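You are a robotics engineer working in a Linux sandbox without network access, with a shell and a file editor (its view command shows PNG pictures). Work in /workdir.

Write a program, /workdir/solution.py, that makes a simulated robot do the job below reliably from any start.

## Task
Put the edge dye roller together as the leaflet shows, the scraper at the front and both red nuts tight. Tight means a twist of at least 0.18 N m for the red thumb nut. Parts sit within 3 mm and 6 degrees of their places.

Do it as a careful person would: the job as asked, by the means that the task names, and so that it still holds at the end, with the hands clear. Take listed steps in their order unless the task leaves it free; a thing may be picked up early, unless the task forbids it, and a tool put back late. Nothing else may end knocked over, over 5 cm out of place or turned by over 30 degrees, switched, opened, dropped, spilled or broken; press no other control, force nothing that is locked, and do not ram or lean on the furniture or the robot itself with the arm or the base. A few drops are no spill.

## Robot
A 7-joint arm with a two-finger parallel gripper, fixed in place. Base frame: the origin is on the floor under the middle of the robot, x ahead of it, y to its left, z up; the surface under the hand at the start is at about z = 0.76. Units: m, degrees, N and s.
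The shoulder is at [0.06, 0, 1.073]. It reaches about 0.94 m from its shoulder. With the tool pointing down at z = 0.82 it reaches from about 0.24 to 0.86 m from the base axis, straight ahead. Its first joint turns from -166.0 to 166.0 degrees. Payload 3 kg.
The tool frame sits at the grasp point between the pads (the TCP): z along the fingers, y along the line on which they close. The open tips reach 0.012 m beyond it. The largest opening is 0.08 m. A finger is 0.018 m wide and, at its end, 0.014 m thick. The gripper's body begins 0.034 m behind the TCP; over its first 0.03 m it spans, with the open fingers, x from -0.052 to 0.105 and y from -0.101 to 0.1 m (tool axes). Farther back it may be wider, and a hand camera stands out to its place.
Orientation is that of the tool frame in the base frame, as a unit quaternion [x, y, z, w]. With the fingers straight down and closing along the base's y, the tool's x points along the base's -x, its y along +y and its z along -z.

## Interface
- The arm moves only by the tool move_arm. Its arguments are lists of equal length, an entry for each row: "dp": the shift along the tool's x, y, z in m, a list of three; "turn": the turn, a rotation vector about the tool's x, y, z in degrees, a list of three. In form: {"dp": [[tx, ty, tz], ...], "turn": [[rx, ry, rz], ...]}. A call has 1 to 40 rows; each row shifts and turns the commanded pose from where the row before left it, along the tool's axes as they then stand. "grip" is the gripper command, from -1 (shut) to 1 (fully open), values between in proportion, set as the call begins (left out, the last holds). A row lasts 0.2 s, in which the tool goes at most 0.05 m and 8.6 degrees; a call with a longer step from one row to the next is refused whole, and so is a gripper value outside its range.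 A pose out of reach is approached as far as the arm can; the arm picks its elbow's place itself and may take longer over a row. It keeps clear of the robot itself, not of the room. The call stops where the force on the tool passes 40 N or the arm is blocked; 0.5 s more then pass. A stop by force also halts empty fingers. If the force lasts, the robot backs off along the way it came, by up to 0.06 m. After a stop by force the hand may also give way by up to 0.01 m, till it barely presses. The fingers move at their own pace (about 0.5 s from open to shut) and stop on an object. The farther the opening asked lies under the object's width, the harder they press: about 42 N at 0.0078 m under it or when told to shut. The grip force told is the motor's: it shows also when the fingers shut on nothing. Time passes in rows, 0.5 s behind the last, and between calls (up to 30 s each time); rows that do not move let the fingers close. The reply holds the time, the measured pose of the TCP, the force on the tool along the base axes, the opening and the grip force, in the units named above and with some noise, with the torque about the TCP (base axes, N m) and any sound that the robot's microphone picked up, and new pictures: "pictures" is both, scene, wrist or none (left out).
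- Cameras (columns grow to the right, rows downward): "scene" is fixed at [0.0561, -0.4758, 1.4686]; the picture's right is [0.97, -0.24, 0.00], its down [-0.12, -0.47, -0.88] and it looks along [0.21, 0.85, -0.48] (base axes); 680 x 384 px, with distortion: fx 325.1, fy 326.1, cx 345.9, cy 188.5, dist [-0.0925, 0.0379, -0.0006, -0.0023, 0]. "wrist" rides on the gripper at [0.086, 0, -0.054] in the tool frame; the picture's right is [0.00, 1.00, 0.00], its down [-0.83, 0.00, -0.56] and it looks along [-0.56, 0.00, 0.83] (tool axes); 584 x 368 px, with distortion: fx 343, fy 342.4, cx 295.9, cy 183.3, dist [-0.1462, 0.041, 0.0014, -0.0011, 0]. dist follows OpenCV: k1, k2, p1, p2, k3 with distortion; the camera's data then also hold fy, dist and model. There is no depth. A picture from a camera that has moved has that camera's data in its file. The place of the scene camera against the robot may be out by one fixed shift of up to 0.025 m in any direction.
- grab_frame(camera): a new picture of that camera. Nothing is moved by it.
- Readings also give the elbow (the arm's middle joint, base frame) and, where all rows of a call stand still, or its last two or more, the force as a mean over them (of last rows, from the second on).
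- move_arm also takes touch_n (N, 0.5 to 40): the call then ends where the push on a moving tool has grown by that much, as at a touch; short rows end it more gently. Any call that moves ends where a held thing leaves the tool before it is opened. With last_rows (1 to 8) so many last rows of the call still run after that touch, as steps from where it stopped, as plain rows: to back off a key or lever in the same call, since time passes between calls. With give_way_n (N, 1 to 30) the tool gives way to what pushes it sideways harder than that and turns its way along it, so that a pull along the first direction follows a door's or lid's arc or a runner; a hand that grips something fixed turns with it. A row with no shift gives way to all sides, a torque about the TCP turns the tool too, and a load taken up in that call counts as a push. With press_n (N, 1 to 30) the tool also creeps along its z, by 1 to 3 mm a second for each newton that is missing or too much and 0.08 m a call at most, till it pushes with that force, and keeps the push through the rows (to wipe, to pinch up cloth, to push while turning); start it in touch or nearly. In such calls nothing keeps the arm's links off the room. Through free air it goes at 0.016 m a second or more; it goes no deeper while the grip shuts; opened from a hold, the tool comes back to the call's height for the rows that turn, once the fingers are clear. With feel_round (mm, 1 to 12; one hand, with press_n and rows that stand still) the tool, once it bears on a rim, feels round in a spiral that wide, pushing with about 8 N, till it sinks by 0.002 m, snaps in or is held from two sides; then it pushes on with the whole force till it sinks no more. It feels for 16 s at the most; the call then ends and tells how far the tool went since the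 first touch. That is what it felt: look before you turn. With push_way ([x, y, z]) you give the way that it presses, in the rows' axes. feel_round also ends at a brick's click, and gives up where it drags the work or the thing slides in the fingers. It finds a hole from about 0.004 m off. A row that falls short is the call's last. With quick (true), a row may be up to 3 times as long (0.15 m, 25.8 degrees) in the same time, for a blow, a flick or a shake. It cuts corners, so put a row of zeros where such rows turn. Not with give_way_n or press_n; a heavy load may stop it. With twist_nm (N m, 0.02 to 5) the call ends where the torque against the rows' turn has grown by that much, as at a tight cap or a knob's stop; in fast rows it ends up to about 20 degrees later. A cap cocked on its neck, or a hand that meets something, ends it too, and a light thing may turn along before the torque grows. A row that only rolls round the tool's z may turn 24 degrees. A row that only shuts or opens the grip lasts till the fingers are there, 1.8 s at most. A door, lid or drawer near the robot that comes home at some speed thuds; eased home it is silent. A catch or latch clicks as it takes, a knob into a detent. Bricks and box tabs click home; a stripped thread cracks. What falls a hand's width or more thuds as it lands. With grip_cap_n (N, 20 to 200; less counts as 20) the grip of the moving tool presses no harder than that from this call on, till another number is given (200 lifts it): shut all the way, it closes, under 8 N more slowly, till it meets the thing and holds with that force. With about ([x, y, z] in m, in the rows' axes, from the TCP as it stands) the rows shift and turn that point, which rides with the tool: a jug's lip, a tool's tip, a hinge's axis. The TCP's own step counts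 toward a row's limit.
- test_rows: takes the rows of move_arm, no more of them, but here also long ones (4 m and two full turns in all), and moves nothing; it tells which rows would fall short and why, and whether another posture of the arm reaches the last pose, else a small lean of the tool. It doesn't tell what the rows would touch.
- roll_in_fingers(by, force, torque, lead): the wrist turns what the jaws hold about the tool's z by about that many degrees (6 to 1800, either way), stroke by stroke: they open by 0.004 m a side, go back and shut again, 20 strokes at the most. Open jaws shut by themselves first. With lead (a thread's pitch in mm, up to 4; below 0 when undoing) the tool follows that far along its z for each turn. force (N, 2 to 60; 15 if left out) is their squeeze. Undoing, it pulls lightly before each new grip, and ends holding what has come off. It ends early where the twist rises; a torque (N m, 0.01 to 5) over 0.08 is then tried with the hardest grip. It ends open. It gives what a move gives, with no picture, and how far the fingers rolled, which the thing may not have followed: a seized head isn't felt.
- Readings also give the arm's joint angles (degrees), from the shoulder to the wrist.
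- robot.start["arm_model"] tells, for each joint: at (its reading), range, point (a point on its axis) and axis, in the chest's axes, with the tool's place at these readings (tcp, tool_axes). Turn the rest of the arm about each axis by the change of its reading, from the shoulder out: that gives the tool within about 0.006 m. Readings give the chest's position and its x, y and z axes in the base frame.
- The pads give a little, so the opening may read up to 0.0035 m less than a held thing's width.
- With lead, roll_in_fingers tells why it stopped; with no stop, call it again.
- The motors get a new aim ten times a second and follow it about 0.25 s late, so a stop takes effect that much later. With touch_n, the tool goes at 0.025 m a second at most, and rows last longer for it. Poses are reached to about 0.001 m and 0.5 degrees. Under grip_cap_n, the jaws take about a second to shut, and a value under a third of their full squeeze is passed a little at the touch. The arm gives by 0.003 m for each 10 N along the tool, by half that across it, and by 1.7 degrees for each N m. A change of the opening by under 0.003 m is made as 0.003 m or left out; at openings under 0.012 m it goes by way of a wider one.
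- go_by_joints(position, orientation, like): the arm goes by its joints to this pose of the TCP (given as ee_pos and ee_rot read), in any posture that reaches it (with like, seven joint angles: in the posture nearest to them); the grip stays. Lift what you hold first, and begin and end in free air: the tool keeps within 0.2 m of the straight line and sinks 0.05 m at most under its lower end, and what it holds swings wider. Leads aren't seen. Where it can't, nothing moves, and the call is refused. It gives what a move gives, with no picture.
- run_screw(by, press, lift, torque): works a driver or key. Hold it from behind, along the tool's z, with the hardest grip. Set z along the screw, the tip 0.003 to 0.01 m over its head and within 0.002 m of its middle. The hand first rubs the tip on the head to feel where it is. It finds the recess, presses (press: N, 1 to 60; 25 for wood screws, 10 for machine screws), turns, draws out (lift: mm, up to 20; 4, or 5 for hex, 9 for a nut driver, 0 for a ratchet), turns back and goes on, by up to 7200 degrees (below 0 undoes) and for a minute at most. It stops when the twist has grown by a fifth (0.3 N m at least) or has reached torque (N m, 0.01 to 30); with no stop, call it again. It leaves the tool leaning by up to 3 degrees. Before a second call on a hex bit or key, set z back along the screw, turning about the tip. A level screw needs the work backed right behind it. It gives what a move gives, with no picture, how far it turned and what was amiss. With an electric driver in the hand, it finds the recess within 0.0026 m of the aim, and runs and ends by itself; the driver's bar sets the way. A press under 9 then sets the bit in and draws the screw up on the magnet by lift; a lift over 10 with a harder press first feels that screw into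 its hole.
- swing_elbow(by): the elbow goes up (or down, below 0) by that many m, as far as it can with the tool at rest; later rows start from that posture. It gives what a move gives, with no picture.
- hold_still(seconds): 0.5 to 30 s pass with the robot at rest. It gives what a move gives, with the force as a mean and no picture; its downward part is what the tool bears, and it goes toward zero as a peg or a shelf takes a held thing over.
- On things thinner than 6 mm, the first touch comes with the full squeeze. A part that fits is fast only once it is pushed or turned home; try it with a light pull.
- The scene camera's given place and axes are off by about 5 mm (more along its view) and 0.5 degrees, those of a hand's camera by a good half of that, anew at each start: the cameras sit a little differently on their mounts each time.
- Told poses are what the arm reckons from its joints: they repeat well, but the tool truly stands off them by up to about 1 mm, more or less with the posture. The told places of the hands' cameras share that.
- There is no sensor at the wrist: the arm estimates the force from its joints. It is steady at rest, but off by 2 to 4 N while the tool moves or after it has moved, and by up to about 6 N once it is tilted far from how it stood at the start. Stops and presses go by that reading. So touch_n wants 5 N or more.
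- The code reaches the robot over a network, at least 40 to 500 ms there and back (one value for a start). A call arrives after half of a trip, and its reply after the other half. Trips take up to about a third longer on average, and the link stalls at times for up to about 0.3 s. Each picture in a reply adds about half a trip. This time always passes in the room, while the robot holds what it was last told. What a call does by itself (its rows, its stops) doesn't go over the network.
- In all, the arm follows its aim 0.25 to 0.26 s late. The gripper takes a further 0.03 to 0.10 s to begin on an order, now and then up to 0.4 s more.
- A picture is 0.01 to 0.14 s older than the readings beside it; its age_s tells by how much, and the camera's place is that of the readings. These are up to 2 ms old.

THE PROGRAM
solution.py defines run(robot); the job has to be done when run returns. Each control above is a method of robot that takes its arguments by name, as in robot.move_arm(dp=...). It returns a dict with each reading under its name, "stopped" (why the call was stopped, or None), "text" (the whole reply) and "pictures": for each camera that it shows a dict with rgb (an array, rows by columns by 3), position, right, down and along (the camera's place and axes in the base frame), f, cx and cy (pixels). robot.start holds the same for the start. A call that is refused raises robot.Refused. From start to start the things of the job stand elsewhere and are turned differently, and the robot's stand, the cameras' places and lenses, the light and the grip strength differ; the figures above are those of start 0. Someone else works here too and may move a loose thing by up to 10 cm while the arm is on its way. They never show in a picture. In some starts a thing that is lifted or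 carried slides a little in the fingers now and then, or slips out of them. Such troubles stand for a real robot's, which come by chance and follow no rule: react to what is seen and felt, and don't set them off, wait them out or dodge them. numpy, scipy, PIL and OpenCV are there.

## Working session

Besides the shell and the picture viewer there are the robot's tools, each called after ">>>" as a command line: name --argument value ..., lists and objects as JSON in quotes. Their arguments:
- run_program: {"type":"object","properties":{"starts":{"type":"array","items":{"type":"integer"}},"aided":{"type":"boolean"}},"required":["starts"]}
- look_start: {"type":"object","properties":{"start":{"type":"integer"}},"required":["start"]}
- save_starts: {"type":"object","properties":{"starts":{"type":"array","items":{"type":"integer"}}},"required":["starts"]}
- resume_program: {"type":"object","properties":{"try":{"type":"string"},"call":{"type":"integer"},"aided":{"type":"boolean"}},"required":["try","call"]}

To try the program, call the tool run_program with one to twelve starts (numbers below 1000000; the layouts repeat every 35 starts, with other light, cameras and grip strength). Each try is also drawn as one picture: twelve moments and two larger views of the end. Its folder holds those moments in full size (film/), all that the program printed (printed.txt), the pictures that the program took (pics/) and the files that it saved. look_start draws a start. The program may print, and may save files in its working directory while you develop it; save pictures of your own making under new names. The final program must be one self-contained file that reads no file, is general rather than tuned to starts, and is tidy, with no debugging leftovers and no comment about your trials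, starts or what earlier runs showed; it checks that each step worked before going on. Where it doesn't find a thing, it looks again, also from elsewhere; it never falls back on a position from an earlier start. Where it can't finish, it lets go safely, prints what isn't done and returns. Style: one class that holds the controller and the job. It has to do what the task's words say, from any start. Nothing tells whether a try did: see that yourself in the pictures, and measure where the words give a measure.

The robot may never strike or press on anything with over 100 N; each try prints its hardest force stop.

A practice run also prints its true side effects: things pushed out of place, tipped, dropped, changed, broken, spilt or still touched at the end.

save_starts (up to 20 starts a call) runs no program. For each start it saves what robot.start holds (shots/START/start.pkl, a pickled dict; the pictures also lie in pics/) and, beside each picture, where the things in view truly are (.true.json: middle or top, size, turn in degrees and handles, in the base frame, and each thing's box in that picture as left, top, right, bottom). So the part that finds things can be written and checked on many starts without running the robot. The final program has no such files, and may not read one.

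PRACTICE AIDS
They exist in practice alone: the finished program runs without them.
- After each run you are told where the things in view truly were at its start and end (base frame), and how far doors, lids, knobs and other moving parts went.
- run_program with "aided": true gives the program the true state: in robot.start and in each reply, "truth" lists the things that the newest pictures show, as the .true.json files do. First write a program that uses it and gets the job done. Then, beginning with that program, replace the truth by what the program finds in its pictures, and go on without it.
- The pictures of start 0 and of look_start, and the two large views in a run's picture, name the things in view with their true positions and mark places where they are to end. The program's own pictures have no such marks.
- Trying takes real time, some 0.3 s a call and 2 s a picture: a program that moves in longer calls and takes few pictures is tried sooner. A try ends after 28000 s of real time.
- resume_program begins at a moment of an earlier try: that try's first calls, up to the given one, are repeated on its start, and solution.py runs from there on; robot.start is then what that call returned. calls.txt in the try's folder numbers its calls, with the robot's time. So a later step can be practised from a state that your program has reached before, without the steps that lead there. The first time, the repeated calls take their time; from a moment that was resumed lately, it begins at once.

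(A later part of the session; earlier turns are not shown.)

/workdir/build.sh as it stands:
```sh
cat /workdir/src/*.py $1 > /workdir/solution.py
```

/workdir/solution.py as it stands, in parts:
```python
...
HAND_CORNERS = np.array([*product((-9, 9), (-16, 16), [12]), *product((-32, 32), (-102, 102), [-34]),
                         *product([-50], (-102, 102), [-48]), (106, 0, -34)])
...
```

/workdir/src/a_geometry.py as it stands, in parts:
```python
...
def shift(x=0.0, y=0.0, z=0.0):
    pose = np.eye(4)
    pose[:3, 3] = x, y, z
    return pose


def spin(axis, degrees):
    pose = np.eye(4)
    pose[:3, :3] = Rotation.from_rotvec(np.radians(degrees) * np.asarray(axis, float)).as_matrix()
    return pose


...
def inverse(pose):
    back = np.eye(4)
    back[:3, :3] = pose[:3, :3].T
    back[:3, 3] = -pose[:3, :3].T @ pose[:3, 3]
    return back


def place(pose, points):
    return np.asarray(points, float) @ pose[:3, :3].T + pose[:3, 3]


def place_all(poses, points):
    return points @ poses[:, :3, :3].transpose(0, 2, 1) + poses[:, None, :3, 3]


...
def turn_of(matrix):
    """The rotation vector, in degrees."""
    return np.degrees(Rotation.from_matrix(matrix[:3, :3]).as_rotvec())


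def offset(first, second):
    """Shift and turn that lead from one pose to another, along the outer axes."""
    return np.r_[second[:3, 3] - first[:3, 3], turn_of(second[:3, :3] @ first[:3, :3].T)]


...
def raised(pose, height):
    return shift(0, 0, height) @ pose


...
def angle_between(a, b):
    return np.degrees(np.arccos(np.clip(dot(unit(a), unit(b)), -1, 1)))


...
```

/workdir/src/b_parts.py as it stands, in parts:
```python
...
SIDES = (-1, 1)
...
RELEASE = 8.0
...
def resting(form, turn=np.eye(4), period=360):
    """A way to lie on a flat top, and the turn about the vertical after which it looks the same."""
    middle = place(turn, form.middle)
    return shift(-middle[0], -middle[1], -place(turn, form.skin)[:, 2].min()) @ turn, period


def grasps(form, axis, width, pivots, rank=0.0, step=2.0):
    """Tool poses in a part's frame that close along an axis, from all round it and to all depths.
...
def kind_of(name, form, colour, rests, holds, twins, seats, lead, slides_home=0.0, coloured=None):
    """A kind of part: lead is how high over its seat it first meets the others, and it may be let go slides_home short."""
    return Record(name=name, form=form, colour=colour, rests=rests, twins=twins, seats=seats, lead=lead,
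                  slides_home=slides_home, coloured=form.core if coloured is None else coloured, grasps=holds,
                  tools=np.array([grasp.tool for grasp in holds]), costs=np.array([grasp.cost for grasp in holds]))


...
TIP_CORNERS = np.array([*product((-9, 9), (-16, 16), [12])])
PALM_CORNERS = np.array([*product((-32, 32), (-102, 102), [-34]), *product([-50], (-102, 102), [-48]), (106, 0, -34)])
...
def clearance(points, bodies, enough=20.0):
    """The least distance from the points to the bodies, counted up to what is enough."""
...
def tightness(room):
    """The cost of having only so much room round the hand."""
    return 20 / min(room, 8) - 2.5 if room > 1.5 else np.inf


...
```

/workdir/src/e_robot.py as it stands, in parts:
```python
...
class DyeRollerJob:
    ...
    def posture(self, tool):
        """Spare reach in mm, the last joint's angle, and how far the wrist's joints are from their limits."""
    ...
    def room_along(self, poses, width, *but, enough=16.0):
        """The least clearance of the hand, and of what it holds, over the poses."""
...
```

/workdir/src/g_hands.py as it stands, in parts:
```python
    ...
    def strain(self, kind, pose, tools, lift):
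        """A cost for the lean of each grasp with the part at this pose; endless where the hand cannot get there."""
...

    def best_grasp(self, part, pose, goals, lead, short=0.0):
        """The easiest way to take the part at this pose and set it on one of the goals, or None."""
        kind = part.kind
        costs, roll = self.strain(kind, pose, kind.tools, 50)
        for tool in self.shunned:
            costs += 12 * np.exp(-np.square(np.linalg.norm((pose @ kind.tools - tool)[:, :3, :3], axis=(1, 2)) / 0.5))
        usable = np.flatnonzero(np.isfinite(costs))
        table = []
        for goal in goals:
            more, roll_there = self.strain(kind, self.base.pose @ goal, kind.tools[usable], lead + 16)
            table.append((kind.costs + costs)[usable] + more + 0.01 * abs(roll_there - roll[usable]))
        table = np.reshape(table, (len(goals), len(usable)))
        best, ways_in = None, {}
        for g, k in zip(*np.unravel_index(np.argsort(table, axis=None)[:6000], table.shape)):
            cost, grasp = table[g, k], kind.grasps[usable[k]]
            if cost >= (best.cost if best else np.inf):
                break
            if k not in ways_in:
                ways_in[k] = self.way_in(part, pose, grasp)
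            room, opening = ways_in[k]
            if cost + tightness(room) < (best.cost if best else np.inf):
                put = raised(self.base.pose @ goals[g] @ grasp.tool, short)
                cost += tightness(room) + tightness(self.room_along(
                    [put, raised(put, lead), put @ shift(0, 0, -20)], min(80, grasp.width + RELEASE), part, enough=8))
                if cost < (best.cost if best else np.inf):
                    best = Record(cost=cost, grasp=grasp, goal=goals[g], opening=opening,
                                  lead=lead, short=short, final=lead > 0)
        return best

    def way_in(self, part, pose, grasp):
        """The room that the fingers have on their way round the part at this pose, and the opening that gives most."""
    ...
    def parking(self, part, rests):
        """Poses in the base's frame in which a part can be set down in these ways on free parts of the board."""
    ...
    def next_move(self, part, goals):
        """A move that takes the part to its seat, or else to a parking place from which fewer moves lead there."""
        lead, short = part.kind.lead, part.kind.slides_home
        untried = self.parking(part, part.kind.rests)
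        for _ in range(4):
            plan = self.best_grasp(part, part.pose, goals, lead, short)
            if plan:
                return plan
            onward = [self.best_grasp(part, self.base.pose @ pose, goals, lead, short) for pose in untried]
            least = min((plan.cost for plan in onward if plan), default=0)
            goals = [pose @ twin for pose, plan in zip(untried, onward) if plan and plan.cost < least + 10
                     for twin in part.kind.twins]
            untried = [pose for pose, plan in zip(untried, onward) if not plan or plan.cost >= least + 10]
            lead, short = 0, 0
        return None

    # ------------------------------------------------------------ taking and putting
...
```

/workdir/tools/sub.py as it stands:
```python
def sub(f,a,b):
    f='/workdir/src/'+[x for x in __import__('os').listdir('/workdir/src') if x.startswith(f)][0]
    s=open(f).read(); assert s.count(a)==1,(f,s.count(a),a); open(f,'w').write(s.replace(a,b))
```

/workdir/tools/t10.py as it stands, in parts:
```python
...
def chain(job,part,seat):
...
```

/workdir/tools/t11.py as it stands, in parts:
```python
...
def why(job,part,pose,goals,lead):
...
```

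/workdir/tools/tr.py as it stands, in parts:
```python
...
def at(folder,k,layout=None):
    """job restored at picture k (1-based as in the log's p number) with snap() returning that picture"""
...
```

```bash
cd /workdir && cat src/z_run.py src/zz_dev.py; cat tools/t10.py tools/t11.py tools/plan.py tools/tr.py tools/sub.py
```

```text
    # ------------------------------------------------------------ the job

    def choose(self, kind, goals):
        """The loose part of this kind that is nearest to its seat or easiest to take."""
        self.survey(kind)
        loose = [part for part in self.parts if part.kind is kind and part.seat is None]
        if not loose:
            raise Mishap(f"the {kind.name} was not found")
        plans = [len(loose) > 1 and self.best_grasp(part, part.pose, goals, kind.lead) for part in loose]
        ranks = [(np.linalg.norm((part.pose - self.base.pose @ goals[0])[:2, 3]) > 25, plan.cost if plan else np.inf)
                 for part, plan in zip(loose, plans)]
        return loose[ranks.index(min(ranks))]

    def make_room(self, part, goals):
        """A neighbour that keeps the fingers from a part, and the plan that takes it out of the way."""
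        points, everything = place(part.pose, part.form.skin), self.parts
        near = [other for other in self.others(part)[1:] if other.seat is None and clearance(points, [other], 90) < 90]
        near.sort(key=lambda other: clearance(points, [other], 90))
        for count, other in enumerate(near, 1):
            self.parts = [body for body in everything if all(body is not gone for gone in near[:count])]
            helps, self.parts = self.next_move(part, goals), everything
            if helps and self.inspect(other):
                away = [goal @ twin for goal in self.parking(other, other.kind.rests[:1]) for twin in other.kind.twins
                        if clearance(points, [Record(form=other.form, pose=self.base.pose @ goal)], 60) >= 60]
                plan = self.best_grasp(other, other.pose, away, 0)
                if plan:
                    return other, plan
        return None

    def topple(self, part):
        """The plan that tips a part over, when it lies in a way from which the hand cannot right it."""
        turn = shift(*-part.pose[:3, 3]) @ part.pose
        tipped = [resting(part.form, turn @ spin(axis, 72 * side)) for axis in (X, Y) for side in SIDES]
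        plan = self.best_grasp(part, part.pose, self.parking(part, tipped), 0)
        if plan is None:
            raise Mishap(f"no way to grip the {part.kind.name}")
        return plan

    def back_off(self):
        """Set down what is still held, open the fingers and draw them back."""
        if self.held and self.grips(self.held.grasp):
            try:
                self.go(raised(self.tool, 20), 6)
                self.put_aside()
                return
            except Mishap as mishap:
                log("ASIDE FAILED", mishap)
                if self.grips(self.held.grasp):
                    self.go(raised(self.tool, self.board[2, 3] - self.tool[2, 3]), 4, touch_n=7)
        if self.held:
            self.held.pose, self.held = self.tool @ self.held.in_hand, None
        self.set_fingers(max(self.width + RELEASE, 20), grip_cap_n=200)
        self.go(self.tool @ shift(0, 0, -25), 8)

    def seat_of(self, part, goals):
        """The goal at which a part stands, if any; a nut may have gone some way down its thread."""
        for goal in goals:
            height = (inverse(self.base.pose) @ part.pose - goal)[2, 3]
            goal = raised(goal, np.clip(height, -THREAD * (part.kind is THUMB_NUT), 0))
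            if is_close(part.form, self.base.pose @ goal, part.pose):
                return goal
        return None

    def move(self, part, plan):
        """Take a part and set it down as planned; on its seat, make sure that it sits."""
        log("plan" if plan.final else "PARK", part.kind.name, plan.cost, plan.opening, offset(np.eye(4), plan.grasp.tool), offset(np.eye(4), plan.goal))
        self.take(part, plan)
        self.put(plan)
        self.release(plan)
        if plan.final:
            view = self.snap()
            if not (self.track_base(view) and self.sits(part, plan.goal, [view])):
                raise Mishap(f"the {part.kind.name} does not sit")
            part.seat = plan.goal

    def install(self, kind, seat):
        """Bring one part of this kind to its seat, and tighten it if it is a nut."""
        goals, self.shunned = [seat @ twin for twin in kind.twins], []
        for _ in range(10):
            part = self.choose(kind, goals)
            try:
                if not self.inspect(part):
                    raise Mishap(f"the {kind.name} is not where it was")
                part.seat = self.seat_of(part, goals)
                if part.seat is None:
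                    plan = self.next_move(part, goals)
                    if plan is None:
                        log("NO GRASP", kind.name)
                        part, plan = self.make_room(part, goals) or (part, self.topple(part))
                    self.move(part, plan)
                if part.seat is not None:
                    if kind is THUMB_NUT:
                        self.tighten(part)
                    return
            except (Mishap, self.robot.Refused) as mishap:
                log("MISHAP", mishap)
                self.back_off()
                self.recover(part)
        raise Mishap(f"the {kind.name} does not get into its place")

    def recover(self, part):
        """Find the base and a part again after a mishap with it."""
        self.parts, part.seat = self.others(part)[1:], None
        self.check_base()
        if self.inspect(part):
            self.parts.append(part)
        else:
            self.seek(part)

    def misfits(self):
        """Look the finished work over from three sides: the names of the parts that do not sit."""
        views = [self.look_at(place(self.base.pose, 45 * Z), 250, self.board[:3, :3] @ toward)
                 for toward in ((0.6, 0.4, -1), (0, 0.9, -1), (-0.6, 0.4, -1))]
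        self.track_base(views[1])
        return [part.kind.name for part in self.parts if not self.sits(part, part.seat, views)]

    def run(self):
        steps = [(kind, seat) for kind in KINDS for seat in kind.seats]
        try:
            self.find_base()
            self.survey(*KINDS)
            while steps:
                self.install(*steps[0])
                steps.pop(0)
            self.tighten(next(part for part in self.parts if part.kind is THUMB_NUT and part.seat[0, 3] < 0))
            misfits = self.misfits()
            print(f"Assembled, but not seen in place: {', '.join(misfits)}." if misfits else "The dye roller is assembled.")
        except (Mishap, self.robot.Refused) as mishap:
            left = ", ".join(kind.name for kind, _ in steps) or "the last check"
            print(f"Stopped, because {mishap}. Not done: {left}.")
            self.back_off()
            self.go(raised(self.tool, 40))


def run(robot):
    DyeRollerJob(robot).run()


import pickle
TRACE = []
CALLS = [0]


def log(*a):
    np.set_printoptions(suppress=True, precision=2, linewidth=200)
    words = [f"[c{CALLS[0]} p{len(TRACE)}]", *[round(float(x), 2) if isinstance(x, (float, np.floating)) else x for x in a]]
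    with open("log.txt", "a") as f:
        print(*words, file=f)
    if str(a[0]).isupper():
        print(*words)


def state_of(job):
    return dict(mount=job.mount, cam=job.camera_on_tool, base=job.base and job.base.pose, board=job.board, tool=job.tool, width=job.width,
                calls=CALLS[0], truth=job.reply.get("truth"), parts=[dict({k: v for k, v in vars(p).items() if k not in ("kind", "form")},
                                            kind=[k.name for k in KINDS].index(p.kind.name), held=p is job.held) for p in job.parts])


_snap, _read = DyeRollerJob.snap, DyeRollerJob.read


def snap(self):
    view = _snap(self)
    TRACE.append(state_of(self))
    pickle.dump(TRACE, open("trace.pkl", "wb"))
    return view


def read(self, reply):
    CALLS[0] += reply is not self.robot.start
    return _read(self, reply)


DyeRollerJob.snap, DyeRollerJob.read = snap, read


def restore(robot, folder, index=-1, layout=0):
    """Dev only: the job as it stood at one picture of an earlier try."""
    now = robot.start
    start = pickle.load(open(f"/workdir/shots/{layout}/start.pkl", "rb"))
    job = DyeRollerJob(Record(start=start))
    job.robot = robot
    state = pickle.load(open(f"/workdir/runs/{folder}/trace.pkl", "rb"))[index]
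    job.mount, job.camera_on_tool, job.camera_samples = state["mount"], state["cam"], 30
    job.base = Record(form=BASE, pose=state["base"])
    job.set_board(state.get("board", state["base"]))
    for entry in state["parts"]:
        kind = KINDS[entry["kind"]]
        part = Record(**dict(entry, kind=kind, form=kind.form))
        job.parts.append(part)
        if entry["held"]:
            job.held = part
    job.tool, job.width = state["tool"], state["width"]
    if now is not None:
        job.read(now)
    CALLS[0] = state["calls"]
    return job
from tr import *
import time,dev
dev.log=lambda *a:None
def chain(job,part,seat):
    goals=[seat@t for t in part.kind.twins]
    for _ in range(5):
        t=time.time(); plan=job.next_move(part,goals)
        if plan is None: print('  none',round(time.time()-t)); plan=job.topple(part); plan.final=1
        a=part.pose@plan.grasp.tool; b=job.base.pose@plan.goal@plan.grasp.tool
        print('  ',plan.final,'w',plan.grasp.width,'c%.0f'%plan.cost,'lean %d/%d'%(angle_between(a[:3,2],-Z),angle_between(b[:3,2],-Z)),offset(np.eye(4),plan.goal),round(time.time()-t),flush=True)
        part.pose=job.base.pose@plan.goal
        if plan.final: return
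if __name__=='__main__':
    job=at('023_start8',115)[0]; nut=job.parts[-1]; chain(job,nut,THUMB_NUT.seats[1])
    nut.pose=job.board@shift(150,20,0)@THUMB_NUT.rests[2][0]; chain(job,nut,THUMB_NUT.seats[1])
    job,v=at('023_start3',60)
    part=[p for p in job.parts if p.kind.name.startswith('bear') and p.seat is None][0]; chain(job,part,part.kind.seats[1])
    job,v=at('023_start5',27); job.travel=lambda *a:print('ok'); job.look_at(place(job.parts[2].pose,BLOCK.middle),190)
    job,v=at('023_start5',19); p=job.parts[1]; print(p.kind.name)
    for yaw in (0,50,100):
        p.pose=job.board@shift(-150,-60,0)@spin(Z,yaw)@p.kind.rests[1][0]; chain(job,p,p.kind.seats[0])
from t10 import *
def per(job,part,tools,w):
    names=['hold','room','base']+[p.kind.name[:4] for p in job.parts if p is not part]
    return {n:round(float(min(clearance(place(t,hand_skin(w)),[b]) for t in tools)),1) for n,b in zip(names,job.obstacles(part)) if min(clearance(place(t,hand_skin(w)),[b]) for t in tools)<4}
def why(job,part,pose,goals,lead):
    kind=part.kind
    c,_=job.strain(kind,pose,kind.tools,50); u=np.flatnonzero(np.isfinite(c))
    tab=np.array([job.strain(kind,job.base.pose@g,kind.tools[u],lead+16)[0]+c[u]+kind.costs[u] for g in goals])
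    idx=np.argwhere(np.isfinite(tab)); print(' usable',len(u),'pairs',len(idx),offset(job.board,pose))
    idx=sorted(idx,key=lambda i:tab[tuple(i)])
    for g,k in idx[:2]:
        gr=kind.grasps[u[k]]; put=job.base.pose@goals[g]@gr.tool
        print('    c%.0f w%d'%(tab[g,k],gr.width),gr.tool[:3,3],'lean %d/%d'%(angle_between((pose@gr.tool)[:3,2],-Z),angle_between(put[:3,2],-Z)),job.way_in(part,pose,gr),per(job,part,[pose@gr.tool],gr.width+12),per(job,part,[put],gr.width+8),clearance(place(gr.tool,hand_skin(gr.width+18)),[Record(form=part.form,pose=np.eye(4))]))
if __name__=='__main__':
    job,v=at('023_start3',60)
    part=[p for p in job.parts if p.kind.name.startswith('bear') and p.seat is None][0]
    P=job.parking(part,part.kind.rests[1:])
    G=[part.kind.seats[1]@t for t in part.kind.twins]
    for p in P[::3]: why(job,part,job.base.pose@p,G,62)
from det2 import *
def setup(s):
    d=[x for x in glob.glob(f'/workdir/runs/0*_start{s}') if x.split('/')[-1][:3] in ('009','010','011')][0]
    cal=pickle.load(open(d+'/cal.pkl','rb'))
    job=DyeRollerJob(Record(start=pickle.load(open(f'/workdir/shots/{s}/start.pkl','rb'))))
    job.mount=cal['mount']; job.set_base(cal['base']); job.set_board(job.base.pose)
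    job.parts=[Record(kind=KINDS[k],form=KINDS[k].form,pose=p,seat=None,quality=1) for k,p in pickle.load(open(f'/workdir/view/parts{s}.pkl','rb'))]
    job.survey=lambda *a:None
    job.inspect=lambda p:True
    return job
def describe(job,part,plan):
    t=part.pose@plan.grasp.tool; u=job.base.pose@plan.goal@plan.grasp.tool
    return '%s w%d c%.0f r%.1f o%d lean%d/%d %s'%('' if plan.final else 'PARK',plan.grasp.width,plan.cost,0,plan.opening,angle_between(t[:3,2],-Z),angle_between(u[:3,2],-Z),np.round(plan.grasp.tool[:3,3]).astype(int).tolist())
if __name__=='__main__':
  for s in map(int,sys.argv[1:]):
    job=setup(s); out=[]; t0=time.time()
    for kind in KINDS:
        for seat in kind.seats:
            goals=[seat@tw for tw in kind.twins]
            for _ in range(5):
                t=time.time()
                try:
                    part=job.choose(kind,goals)
                    plan=job.next_move(part,goals)
                    if plan is None: out.append('NOGRASP'); part,plan=job.make_room(part,goals)
                except Mishap as m:
                    out.append('FAIL '+str(m)); break
                out.append(part.kind.name[:4]+describe(job,part,plan)+(' %.0fs'%(time.time()-t) if time.time()-t>5 else ''))
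                part.pose=job.base.pose@plan.goal
                if plan.final: part.seat=plan.goal; break
            if kind is THUMB_NUT:
                try: h,sp=job.nut_stroke(part); out.append('stroke %d %d'%(angle_between(h[:3,2],-Z),sp))
                except Mishap as m: out.append('FAIL '+str(m))
    print(s,' | '.join(out),flush=True)
from dev import *
def at(folder,k,layout=None):
    """job restored at picture k (1-based as in the log's p number) with snap() returning that picture"""
    layout=int(folder.split('start')[1])%35
    job=restore(Record(start=None),folder,k-1,layout)
    fs=sorted(glob.glob(f'/workdir/runs/{folder}/pics/*_wrist.png'),key=lambda f:int(os.path.basename(f).split('_')[0]))
    n=len(pickle.load(open(f'/workdir/runs/{folder}/trace.pkl','rb')))
    f=fs[len(fs)-n+k-1]
    view=make_view(loadpic(f)); view.name=f
    view.pose=view.told@job.mount; view.tool=view.told@inverse(job.camera_on_tool); view.hand=[fingers_at(view.tool,job.width)]
    view.wood=wood_colour(view,job.board)
    job.snap=lambda: view
    return job,view
def sub(f,a,b):
    f='/workdir/src/'+[x for x in __import__('os').listdir('/workdir/src') if x.startswith(f)][0]
    s=open(f).read(); assert s.count(a)==1,(f,s.count(a),a); open(f,'w').write(s.replace(a,b))
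```

```bash
cd /workdir/tools && export OMP_NUM_THREADS=1 OPENBLAS_NUM_THREADS=1 && cat > /tmp/e.py <<'EOF'
from sub import sub
sub('g_','''    def best_grasp(self, part, pose, goals, lead, short=0.0):
        """The easiest way to take the part at this pose and set it on one of the goals, or None."""
        kind = part.kind
''','''    def best_grasp(self, part, pose, goals, further=0.0, final=False):
        """The easiest way to take the part at this pose and set it on one of the goals, each with its further cost."""
        kind = part.kind
        lead, short = final * kind.lead, final * kind.slides_home
''')
sub('g_','''        table = np.reshape(table, (len(goals), len(usable)))
        best, ways_in = None, {}
        for g, k in zip(*np.unravel_index(np.argsort(table, axis=None)[:6000], table.shape)):
            cost, grasp = table[g, k], kind.grasps[usable[k]]
            if cost >= (best.cost if best else np.inf):
                break
            if k not in ways_in:
                ways_in[k] = self.way_in(part, pose, grasp)
            room, opening = ways_in[k]
            if cost + tightness(room) < (best.cost if best else np.inf):
                put = raised(self.base.pose @ goals[g] @ grasp.tool, short)
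                cost += tightness(room) + tightness(self.room_along(
                    [put, raised(put, lead), put @ shift(0, 0, -20)], min(80, grasp.width + RELEASE), part, enough=8))
                if cost < (best.cost if best else np.inf):
                    best = Record(cost=cost, grasp=grasp, goal=goals[g], opening=opening,
                                  lead=lead, short=short, final=lead > 0)
        return best
''','''        table = np.reshape(table, (len(goals), len(usable))) + np.reshape(further, (-1, 1))
        best, least, ways_in, patience = None, np.inf, {}, 2000
        for g, k in zip(*np.unravel_index(np.argsort(table, axis=None), table.shape)):
            cost, grasp = table[g, k], kind.grasps[usable[k]]
            if cost >= least or not patience:
                break
            if k not in ways_in:
                ways_in[k] = self.way_in(part, pose, grasp)
            room, opening = ways_in[k]
            if cost + tightness(room) < least:
                patience -= 1
                put = raised(self.base.pose @ goals[g] @ grasp.tool, short)
                cost += tightness(room) + tightness(self.room_along(
                    [put, raised(put, lead), put @ shift(0, 0, -20)], min(80, grasp.width + RELEASE), part, enough=8))
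                if cost < least:
                    least = cost
                    best = Record(cost=cost, grasp=grasp, goal=goals[g], opening=opening,
                                  lead=lead, short=short, final=final)
        return best
''')
sub('g_','''        lead, short = part.kind.lead, part.kind.slides_home
        untried = self.parking(part, part.kind.rests)
        for _ in range(4):
            plan = self.best_grasp(part, part.pose, goals, lead, short)
            if plan:
                return plan
            onward = [self.best_grasp(part, self.base.pose @ pose, goals, lead, short) for pose in untried]
            least = min((plan.cost for plan in onward if plan), default=0)
            goals = [pose @ twin for pose, plan in zip(untried, onward) if plan and plan.cost < least + 10
                     for twin in part.kind.twins]
            untried = [pose for pose, plan in zip(untried, onward) if not plan or plan.cost >= least + 10]
            lead, short = 0, 0
        return None
''','''        best, further, twins = None, 0.0, part.kind.twins
        untried = self.parking(part, part.kind.rests)
        for moves in (1, 2, 3):
            plan = self.best_grasp(part, part.pose, goals, further, moves == 1)
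            best = plan if plan and (best is None or plan.cost < best.cost) else best
            if moves == 3 or best and best.cost < 45 * moves:
                break
            onward = [self.best_grasp(part, self.base.pose @ pose, goals, further, moves == 1) for pose in untried]
            goals = [pose @ twin for pose, plan in zip(untried, onward) if plan for twin in twins]
            further = np.repeat([plan.cost for plan in onward if plan], len(twins))
            untried = [pose for pose, plan in zip(untried, onward) if not plan]
        return best
''')
sub('z_r','self.best_grasp(part, part.pose, goals, kind.lead) for','self.best_grasp(part, part.pose, goals, final=True) for')
sub('z_r','self.best_grasp(other, other.pose, away, 0)','self.best_grasp(other, other.pose, away)')
sub('z_r','self.parking(part, tipped), 0)','self.parking(part, tipped))')
EOF
PYTHONPATH=. python /tmp/e.py && cat > t12.py <<'EOF'
from t10 import *
job,v=at('023_start3',60)
part=[p for p in job.parts if p.kind.name.startswith('bear') and p.seat is None][0]; print(offset(job.board,part.pose)); chain(job,part,part.kind.seats[1])
job,v=at('023_start5',19); p=job.parts[1]; print(p.kind.name)
for yaw in (0,50,100):
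    p.pose=job.board@shift(-150,-60,0)@spin(Z,yaw)@p.kind.rests[1][0]
    try: chain(job,p,p.kind.seats[0])
    except Mishap as m: print(m)
EOF
timeout 550 python t12.py
```

```text
[-224.99  230.31   -1.89  -78.24   94.37  121.53]
   False w 44 c63 lean 6/5 [-154.03   37.14    6.85  106.53   34.81 -106.53] 25
   True w 60 c30 lean 53/36 [ 42.   0.  20.   0.   0. 180.] 0
scraper
  none 59
   1 w 48 c43 lean 5/5 [ 65.88 -80.42   1.93  89.19 -14.13 -14.13] 60
  none 60
   1 w 48 c39 lean 0/0 [ 48.31 -83.52   1.93  86.39  29.75  29.75] 61
  none 60
   1 w 48 c40 lean 0/0 [ 45.04 -86.79   1.93  83.21  40.58  40.58] 61
```

```bash
cd /workdir/tools && export OMP_NUM_THREADS=1 OPENBLAS_NUM_THREADS=1 && cat > /tmp/e.py <<'EOF'
from sub import sub
sub('b_','product([0], [0], (8, 19, 30)), step=1.0)','product([0], [0], (3, 8, 19, 30, 35)), step=1.0)')
EOF
PYTHONPATH=. python /tmp/e.py && cat > t12.py <<'EOF'
from t11 import *
job,v=at('023_start5',19); p=job.parts[1]; print(p.kind.name)
G=[p.kind.seats[0]@t for t in p.kind.twins]
for yaw in (0,50,100):
    p.pose=job.board@shift(-150,-60,0)@spin(Z,yaw)@p.kind.rests[1][0]
    why(job,p,p.pose,G,26)
    try: chain(job,p,p.kind.seats[0])
    except Mishap as m: print(m)
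EOF
timeout 550 python t12.py
```

```text
scraper
 usable 128 pairs 0 [-41.29 149.92   1.5    0.17 -90.     0.  ]
  none 84
   1 w 48 c43 lean 5/5 [ 65.88 -80.42   1.93  89.19 -14.13 -14.13] 85
 usable 112 pairs 0 [-48.1  164.46   1.5   39.2  -83.65  39.04]
  none 88
   1 w 48 c39 lean 0/0 [ 48.31 -83.52   1.93  86.39  29.75  29.75] 89
 usable 203 pairs 0 [-63.62 168.59   1.5   76.71 -64.11  76.58]
  none 87
   1 w 48 c40 lean 0/0 [ 45.04 -86.79   1.93  83.21  40.58  40.58] 88
```

```bash
cd /workdir/tools && export OMP_NUM_THREADS=1 OPENBLAS_NUM_THREADS=1 && cat > t12.py <<'EOF'
from t11 import *
job,v=at('023_start5',19); p=job.parts[1]; k=p.kind
G=[p.kind.seats[0]@t for t in p.kind.twins]
for yaw in (0,90):
    p.pose=job.board@shift(-150,-60,0)@spin(Z,yaw)@p.kind.rests[1][0]
    T=p.pose@k.tools
    lean=angle_between(T[:,:3,2],-Z)
    tip=place_all(T,TIP_CORNERS)[...,2].min(1)-job.board[2,3]
    palm=place_all(T,PALM_CORNERS)[...,2].min(1)-job.board[2,3]
    m=(lean>34)&(lean<56)&(tip>0.3)
    c,_=job.strain(k,p.pose,k.tools,50)
    print(m.sum(),(m&(palm>1)).sum(),np.isfinite(c[m]).sum())
    for i in np.flatnonzero(m&(palm>1))[:12]:
        print(round(lean[i]),round(tip[i],1),round(palm[i],1),k.tools[i][:3,3],k.costs[i],c[i],job.posture(T[i]),[(round(angle_between((job.base.pose@g@k.tools[i])[:3,2],-Z)),job.strain(k,job.base.pose@g,k.tools[i:i+1],42)[0][0]) for g in G])
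print(job.base.pose[:3,3],turn_of(job.base.pose))
EOF
timeout 550 python t12.py
```

```text
48 24 0
36 1.1 24.8 [ 0.   14.56 13.58] 45.839026914914186 inf (np.float64(43.25833424208281), np.float64(-5.0826788992667105), np.float64(-38.43017928688457)) [(54, np.float64(inf)), (126, np.float64(inf)), (54, np.float64(inf)), (126, np.float64(inf))]
36 1.9 25.6 [ 0.   15.37 14.17] 71.68318275907002 inf (np.float64(43.920825463279925), np.float64(-5.063910302568104), np.float64(-38.445189569106844)) [(54, np.float64(inf)), (126, np.float64(inf)), (54, np.float64(inf)), (126, np.float64(inf))]
42 0.7 17.8 [ 0.   14.12 15.71] 45.71255235063088 inf (np.float64(66.64393801098856), np.float64(-0.940305156705108), np.float64(-41.871426664011494)) [(48, np.float64(inf)), (132, np.float64(inf)), (48, np.float64(inf)), (132, np.float64(inf))]
42 1.4 18.6 [ 0.   14.86 16.38] 71.55670819478672 inf (np.float64(67.3904692593918), np.float64(-0.9131227785122178), np.float64(-41.888831278230924)) [(48, np.float64(inf)), (132, np.float64(inf)), (48, np.float64(inf)), (132, np.float64(inf))]
36 1.1 24.8 [ 0.   14.56 18.58] 45.35361671828922 inf (np.float64(48.160953002463884), np.float64(-4.598402053391027), np.float64(-38.839501227769915)) [(54, np.float64(inf)), (126, np.float64(inf)), (54, np.float64(inf)), (126, np.float64(inf))]
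36 1.9 25.6 [ 0.   15.37 19.17] 71.19777256244505 inf (np.float64(48.824460167600364), np.float64(-4.582432732618827), np.float64(-38.85190904706724)) [(54, np.float64(inf)), (126, np.float64(inf)), (54, np.float64(inf)), (126, np.float64(inf))]
42 0.7 17.8 [ 0.   14.12 20.71] 45.266665455344445 inf (np.float64(71.57738932903499), np.float64(-0.5612506812719289), np.float64(-42.12228912886712)) [(48, np.float64(inf)), (132, np.float64(inf)), (48, np.float64(inf)), (132, np.float64(inf))]
42 1.4 18.6 [ 0.   14.86 21.38] 71.11082129950029 inf (np.float64(72.32439697988093), np.float64(-0.531465885888224), np.float64(-42.14023014708275)) [(48, np.float64(inf)), (132, np.float64(inf)), (48, np.float64(inf)), (132, np.float64(inf))]
42 0.7 17.8 [ 0.   14.12  6.29] 44.285714285714285 inf (np.float64(-88.05789952857549), np.float64(1.8918869954574404), np.float64(55.44118584600663)) [(132, np.float64(inf)), (48, np.float64(inf)), (132, np.float64(inf)), (48, np.float64(inf))]
42 1.4 18.6 [ 0.   14.86  5.62] 70.12987012987013 inf (np.float64(-88.6556348252999), np.float64(1.891773849660666), np.float64(55.3843182580281)) [(132, np.float64(inf)), (48, np.float64(inf)), (132, np.float64(inf)), (48, np.float64(inf))]
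36 1.1 24.8 [ 0.   14.56  8.42] 44.285714285714285 inf (np.float64(-62.794487348465054), np.float64(1.8812760698682496), np.float64(61.101568672377496)) [(126, np.float64(inf)), (54, np.float64(inf)), (126, np.float64(inf)), (54, np.float64(inf))]
36 1.9 25.6 [ 0.   15.37  7.83] 70.12987012987013 inf (np.float64(-63.31029336606093), np.float64(1.8812044517329696), np.float64(61.038832860716965)) [(126, np.float64(inf)), (54, np.float64(inf)), (126, np.float64(inf)), (54, np.float64(inf))]
48 24 24
36 1.1 24.8 [ 0.   14.56 13.58] 45.839026914914186 5.760000000000002 (np.float64(67.93640038906346), np.float64(58.304916988472996), np.float64(53.81024186857408)) [(54, np.float64(inf)), (126, np.float64(inf)), (54, np.float64(inf)), (126, np.float64(inf))]
36 1.9 25.6 [ 0.   15.37 14.17] 71.68318275907002 5.760000000000002 (np.float64(68.01243023346797), np.float64(58.31822413842315), np.float64(53.87874075795092)) [(54, np.float64(inf)), (126, np.float64(inf)), (54, np.float64(inf)), (126, np.float64(inf))]
42 0.7 17.8 [ 0.   14.12 15.71] 45.71255235063088 7.839999999999989 (np.float64(62.270601720299965), np.float64(54.85541296608943), np.float64(58.231376031909164)) [(48, np.float64(inf)), (132, np.float64(inf)), (48, np.float64(inf)), (132, np.float64(inf))]
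42 1.4 18.6 [ 0.   14.86 16.38] 71.55670819478672 7.839999999999989 (np.float64(62.32064309034695), np.float64(54.86926366987666), np.float64(58.3010201525166)) [(48, np.float64(inf)), (132, np.float64(inf)), (48, np.float64(inf)), (132, np.float64(inf))]
36 1.1 24.8 [ 0.   14.56 18.58] 45.35361671828922 5.760000000000002 (np.float64(67.42250061686138), np.float64(58.12744829512383), np.float64(54.09942742656194)) [(54, np.float64(inf)), (126, np.float64(inf)), (54, np.float64(inf)), (126, np.float64(inf))]
36 1.9 25.6 [ 0.   15.37 19.17] 71.19777256244505 5.760000000000002 (np.float64(67.49403964749501), np.float64(58.140953168846124), np.float64(54.16848937542486)) [(54, np.float64(inf)), (126, np.float64(inf)), (54, np.float64(inf)), (126, np.float64(inf))]
42 0.7 17.8 [ 0.   14.12 20.71] 45.266665455344445 7.839999999999989 (np.float64(61.64480690900484), np.float64(54.730813023718895), np.float64(58.550493794215576)) [(48, np.float64(inf)), (132, np.float64(inf)), (48, np.float64(inf)), (132, np.float64(inf))]
42 1.4 18.6 [ 0.   14.86 21.38] 71.11082129950029 7.839999999999989 (np.float64(61.689843999835716), np.float64(54.7449466425021), np.float64(58.62075812231387)) [(48, np.float64(inf)), (132, np.float64(inf)), (48, np.float64(inf)), (132, np.float64(inf))]
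42 0.7 17.8 [ 0.   14.12  6.29] 44.285714285714285 7.840000000000002 (np.float64(49.96670371657308), np.float64(-53.45424483343413), np.float64(63.30563899458029)) [(132, np.float64(inf)), (48, np.float64(inf)), (132, np.float64(inf)), (48, np.float64(inf))]
42 1.4 18.6 [ 0.   14.86  5.62] 70.12987012987013 7.840000000000002 (np.float64(49.94474166906821), np.float64(-53.47188520172725), np.float64(63.38506033376538)) [(132, np.float64(inf)), (48, np.float64(inf)), (132, np.float64(inf)), (48, np.float64(inf))]
36 1.1 24.8 [ 0.   14.56  8.42] 44.285714285714285 5.760000000000008 (np.float64(57.232277237158996), np.float64(-56.11424314313331), np.float64(58.436389412471335)) [(126, np.float64(inf)), (54, np.float64(inf)), (126, np.float64(inf)), (54, np.float64(inf))]
36 1.9 25.6 [ 0.   15.37  7.83] 70.12987012987013 5.760000000000008 (np.float64(57.24331119187559), np.float64(-56.129815297874416), np.float64(58.513373814420284)) [(126, np.float64(inf)), (54, np.float64(inf)), (126, np.float64(inf)), (54, np.float64(inf))]
[ 837.18 -120.18  769.82] [  0.     0.   -89.89]
```

```bash
cd /workdir/tools && export OMP_NUM_THREADS=1 OPENBLAS_NUM_THREADS=1 && cat > /tmp/e.py <<'EOF'
from sub import sub
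sub('b_','product([0], [0], (3, 8, 19, 30, 35)), step=1.0)','product([0], [0], (8, 19, 30)), step=1.0)')
sub('b_','''def kind_of(name, form, colour, rests, holds, twins, seats, lead, slides_home=0.0, coloured=None):
    """A kind of part: lead is how high over its seat it first meets the others, and it may be let go slides_home short."""
    return Record(name=name, form=form, colour=colour, rests=rests, twins=twins, seats=seats, lead=lead,
''','''def kind_of(name, form, colour, rests, holds, twins, seats, lead, slides_home=0.0, coloured=None, flat=()):
    """A kind of part: lead is how high over its seat it first meets the others, and it may be let go slides_home short."""
    perches = [HOLDER_TOP @ spin(Z, yaw) @ resting(form, turn)[0] for turn in flat for yaw in range(0, 360, 30)]
    return Record(name=name, form=form, colour=colour, rests=rests, twins=twins, seats=seats, lead=lead, perches=perches,
''')
sub('b_','[shift(0, -24.4, 24.3)], 26, 9),','[shift(0, -24.4, 24.3)], 26, 9,\n            flat=[spin(X, 90)]),')
sub('b_','[shift(42 * s, 0, 20) for s in SIDES], 62),','[shift(42 * s, 0, 20) for s in SIDES], 62, flat=[spin(Y, 90)]),')
sub('b_','''# The tops of board''','''HOLDER_TOP = shift(-260, -90, 12)
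# The tops of board''')
sub('g_','''        lowest = place(pose, kind.form.skin)[:, 2].min()
        for corners, floor in ((TIP_CORNERS, lowest), (PALM_CORNERS, min(lowest, self.board[2, 3]) + 1)):
            good[good] = place_all(pose @ tools[good], corners)[..., 2].min(1) > floor + 0.3
''','''        floor = min(place(pose, kind.form.skin)[:, 2].min(), self.board[2, 3]) + 0.3
        good[good] = place_all(pose @ tools[good], HAND_CORNERS)[..., 2].min(1) > floor
''')
sub('b_','''PALM_CORNERS = np.array([*product((-32, 32), (-102, 102), [-34]), *product([-50], (-102, 102), [-48]), (106, 0, -34)])''',
'''HAND_CORNERS = np.array([*TIP_CORNERS, *product((-33, 33), (-102, 102), [-33]), (-51, 0, -47), (107, 0, -33)])''')
sub('g_','''        return [inverse(self.base.pose) @ pose for pose in poses if clearance(place(pose, part.form.skin), bodies) > 8]
''','''        poses = [pose for pose in poses if clearance(place(pose, part.form.skin), self.fixtures[:1]) > 8]
        poses += [self.board @ pose for pose in perches]
        return [inverse(self.base.pose) @ pose for pose in poses if clearance(place(pose, part.form.skin), bodies[:-1]) > 8]
''')
sub('g_','def parking(self, part, rests):','def parking(self, part, rests, perches=()):')
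sub('g_','untried = self.parking(part, part.kind.rests)','untried = self.parking(part, part.kind.rests, part.kind.perches)')
EOF
PYTHONPATH=. python /tmp/e.py && cat > t12.py <<'EOF'
from t10 import *
job,v=at('023_start3',60)
part=[p for p in job.parts if p.kind.name.startswith('bear') and p.seat is None][0]; chain(job,part,part.kind.seats[1])
for f,k in (('023_start5',19),('023_start2',19)):
  job,v=at(f,k); p=[p for p in job.parts if p.kind.name=='scraper'][0]
  for yaw in (0,70):
    p.pose=job.board@shift(-150,-60,0)@spin(Z,yaw)@p.kind.rests[1][0]
    try: chain(job,p,p.kind.seats[0])
    except Mishap as m: print(m)
EOF
timeout 550 python t12.py
```

```text
   False w 44 c60 lean 5/5 [-245.56  -54.08   18.85 -104.88   36.92  104.88] 28
   True w 60 c28 lean 53/36 [ 42.   0.  20.   0.   0. 180.] 0
   False w 48 c91 lean 5/5 [-243.54  -79.64   13.93   80.93  -46.72  -46.72] 65
   False w 48 c51 lean 54/36 [  60.01  -98.49    0.43   -0.     -0.   -120.11] 62
   True w 48 c15 lean 5/5 [  0.  -24.4  24.3   0.    0.  180. ] 3
   False w 48 c87 lean 0/0 [-278.99  -89.14   13.93   69.28   69.28   69.28] 67
   False w 48 c51 lean 54/35 [ 60.01 -98.49  38.43 155.97  89.85   0.  ] 57
   True w 48 c15 lean 5/5 [  0.  -24.4  62.3 180.    0.    0. ] 3
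   False w 48 c121 lean 18/17 [-269.86 -106.57   14.04   29.69  110.33  110.33] 84
   True w 48 c46 lean 53/35 [ -0.  -24.4  62.3   0.  180.    0. ] 56
   False w 48 c89 lean 5/5 [-276.8   -99.6    14.04   52.46   90.65   90.65] 58
   True w 48 c48 lean 53/35 [ -0.  -24.4  62.3   0.  180.    0. ] 58
```

```bash
cd /workdir/tools && export OMP_NUM_THREADS=1 OPENBLAS_NUM_THREADS=1 && (timeout 560 python plan.py 3 5 8 26 30 17 2 22 10 21 > /tmp/p1.txt 2>&1 & timeout 560 python plan.py 4 7 25 1 32 16 12 14 33 19 > /tmp/p2.txt 2>&1; wait); cat /tmp/p1.txt /tmp/p2.txt | sed 's/ r0.0//g; s/\[[^]]*\]//g' | cut -c1-420
```

```text
3 dye  w56 c17 o74 lean0/0  | scra w48 c13 o66 lean3/5  | bear w60 c9 o78 lean5/5  | bearPARK w44 c60 o62 lean5/5  18s | bear w60 c28 o78 lean53/36  | roll w16 c14 o34 lean0/0  | fenc w60 c14 o72 lean0/0  | thum w27 c9 o45 lean1/0  | stroke 0 180 | thum w27 c9 o45 lean7/6  | stroke 0 180
5 dye  w56 c15 o74 lean18/17  | scra w48 c13 o66 lean2/5  | bear w60 c8 o78 lean5/5  | bear w60 c9 o78 lean6/5  | roll w16 c14 o34 lean0/0  | fencPARK w11 c46 o29 lean30/29  14s | fenc w60 c14 o78 lean0/0  | thum w27 c9 o45 lean0/0  | stroke 0 180 | thum w27 c30 o45 lean42/42  | stroke 3 54
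8 dye  w56 c12 o74 lean11/11  | scra w48 c13 o66 lean5/5  | bear w60 c9 o78 lean0/0  | bear w14 c17 o32 lean0/0  | roll w16 c14 o34 lean0/0  | fenc w11 c38 o29 lean18/17  | thum w27 c9 o45 lean0/0  | stroke 0 180 | thum w27 c15 o45 lean24/23  | stroke 0 180
26 dye  w56 c16 o63 lean11/11  | scra w48 c13 o66 lean4/5  | bear w60 c8 o78 lean5/5  | bear w60 c9 o78 lean5/5  | roll w16 c14 o34 lean0/0  | fencPARK w11 c37 o23 lean5/5  26s | fenc w60 c13 o78 lean0/0  | thum w27 c9 o45 lean0/0  | stroke 0 180 | thum w27 c15 o45 lean24/23  | stroke 0 180
30 dye  w56 c13 o74 lean6/5  | scra w48 c15 o60 lean5/5  | bear w60 c9 o78 lean5/5  | bear w60 c9 o78 lean6/5  | roll w16 c14 o34 lean0/0  | fenc w11 c39 o29 lean12/11  | thum w27 c9 o45 lean5/5  | stroke 0 180 | thum w27 c29 o45 lean35/36  | stroke 0 180
17 dye  w3 c18 o21 lean0/0  | scra w48 c13 o66 lean2/5  | bear w60 c8 o78 lean6/5  | bear w60 c9 o78 lean5/5  | roll w16 c14 o34 lean0/0  | fenc w60 c17 o78 lean18/11  | thum w27 c8 o45 lean1/0  | stroke 0 180 | thum w27 c9 o45 lean0/0  | stroke 0 180
2 dye  w3 c21 o21 lean20/11  | scra w48 c16 o60 lean4/5  | bear w60 c8 o78 lean5/5  | bear w60 c8 o78 lean6/5  | roll w16 c14 o34 lean0/0  | fenc w60 c14 o72 lean0/0  | thum w27 c9 o45 lean5/6  | stroke 0 180 | thum w27 c10 o45 lean11/12  | stroke 0 180
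22 dye  w3 c18 o21 lean0/0  | scra w48 c13 o66 lean6/5  | bear w60 c9 o78 lean5/5  | bear w60 c9 o78 lean5/5  | roll w16 c14 o34 lean0/0  | fenc w60 c14 o72 lean0/0  | thum w27 c9 o45 lean0/0  | stroke 0 180 | thum w27 c10 o45 lean12/12  | stroke 0 180
10 dye  w56 c13 o74 lean18/17  | scra w48 c13 o66 lean6/5  | bear w60 c8 o78 lean5/5  | bear w60 c10 o78 lean5/5  | roll w16 c15 o34 lean0/0  | fenc w60 c14 o72 lean0/0  | thum w27 c8 o45 lean0/0  | stroke 0 180 | thum w27 c10 o45 lean12/12  | stroke 0 180
21 dye  w56 c12 o74 lean18/17  | scra w48 c13 o66 lean4/5  | bear w60 c8 o78 lean5/5  | bear w60 c8 o78 lean6/5  | roll w16 c14 o34 lean0/0  | fenc w60 c17 o67 lean0/0  | thum w27 c9 o45 lean0/0  | stroke 0 180 | thum w27 c27 o45 lean36/36  | stroke 0 180
4 dye  w56 c13 o74 lean17/17  | scra w48 c13 o66 lean5/5  | bear w60 c9 o78 lean5/5  | bear w60 c10 o78 lean14/5  | roll w16 c14 o34 lean0/0  | fenc w60 c24 o78 lean29/30  | thum w27 c10 o45 lean5/5  | stroke 0 180 | thum w27 c14 o45 lean18/18  | stroke 0 180
7 dye  w56 c13 o74 lean11/11  | scra w48 c13 o66 lean5/5  | bear w60 c9 o78 lean12/5  | bear w60 c10 o78 lean16/11  | roll w16 c14 o34 lean0/0  | fenc w60 c17 o78 lean12/11  | thum w27 c9 o45 lean0/0  | stroke 0 180 | thum w27 c26 o45 lean36/36  | stroke 0 180
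25 dye  w56 c13 o68 lean12/11  | scra w48 c13 o66 lean5/5  | bear w60 c8 o78 lean5/5  | bear w60 c8 o78 lean5/5  | roll w16 c14 o34 lean0/0  | fenc w60 c19 o78 lean18/17  | thum w27 c8 o45 lean0/0  | stroke 0 180 | thum w27 c26 o45 lean36/36  | stroke 0 180
1 dye  w56 c12 o74 lean18/17  | scra w48 c13 o66 lean5/5  | bear w60 c8 o78 lean6/5  | bear w60 c8 o78 lean6/5  | roll w16 c14 o34 lean0/0  | fenc w60 c24 o72 lean29/30  | thum w27 c9 o45 lean5/5  | stroke 0 180 | thum w27 c26 o45 lean35/36  | stroke 0 180
32 dye  w56 c14 o74 lean5/5  | scra w48 c13 o66 lean4/5  | bear w60 c9 o78 lean0/0  | bear w60 c9 o78 lean1/0  | roll w16 c14 o34 lean0/0  | fenc w60 c15 o72 lean0/0  | thum w27 c9 o45 lean1/0  | stroke 0 180 | thum w27 c16 o45 lean24/24  | stroke 0 180
16 dye  w56 c11 o74 lean17/17  | scra w48 c13 o66 lean5/5  | bear w60 c8 o78 lean6/5  | bear w60 c8 o78 lean6/5  | roll w16 c14 o34 lean0/0  | fenc w60 c16 o72 lean5/5  | thum w27 c9 o45 lean0/0  | stroke 0 180 | thum w27 c15 o45 lean24/23  | stroke 0 180
12 dye  w56 c12 o74 lean12/11  | scra w48 c13 o66 lean5/5  | bear w60 c9 o78 lean5/5  | bear w60 c9 o78 lean6/5  | roll w16 c14 o34 lean0/0  | fenc w60 c31 o78 lean35/36  | thum w27 c9 o39 lean0/0  | stroke 0 180 | thum w27 c15 o45 lean25/23  | stroke 0 180
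14 dye  w56 c12 o74 lean17/17  | scra w48 c13 o66 lean3/5  | bear w60 c9 o78 lean0/0  | FAIL the bearing block was not found | roll w16 c14 o34 lean0/0  | fenc w60 c29 o78 lean29/30  | thum w27 c9 o45 lean0/0  | stroke 0 180 | thum w27 c15 o39 lean24/23  | stroke 0 180
33 dye  w56 c15 o74 lean6/5  | scra w3 c20 o21 lean1/0  | bear w60 c8 o78 lean5/5  | bear w60 c11 o78 lean0/0  | roll w16 c14 o34 lean0/0  | fenc w60 c19 o67 lean0/0  | thum w27 c9 o45 lean6/5  | stroke 0 180 | thum w27 c9 o45 lean0/0  | stroke 0 180
19 dye  w56 c12 o74 lean18/17  | scra w48 c14 o66 lean4/5  | bear w60 c8 o78 lean5/5  | bear w60 c9 o78 lean6/5  | roll w16 c16 o23 lean12/0  | fenc w60 c14 o72 lean0/0  | thum w27 c9 o45 lean0/0  | stroke 0 180 | thum w27 c15 o45 lean23/23  | stroke 0 180
```

```bash
cd /workdir && sh build.sh && python -c "import solution"
```

```text
(no output)
```

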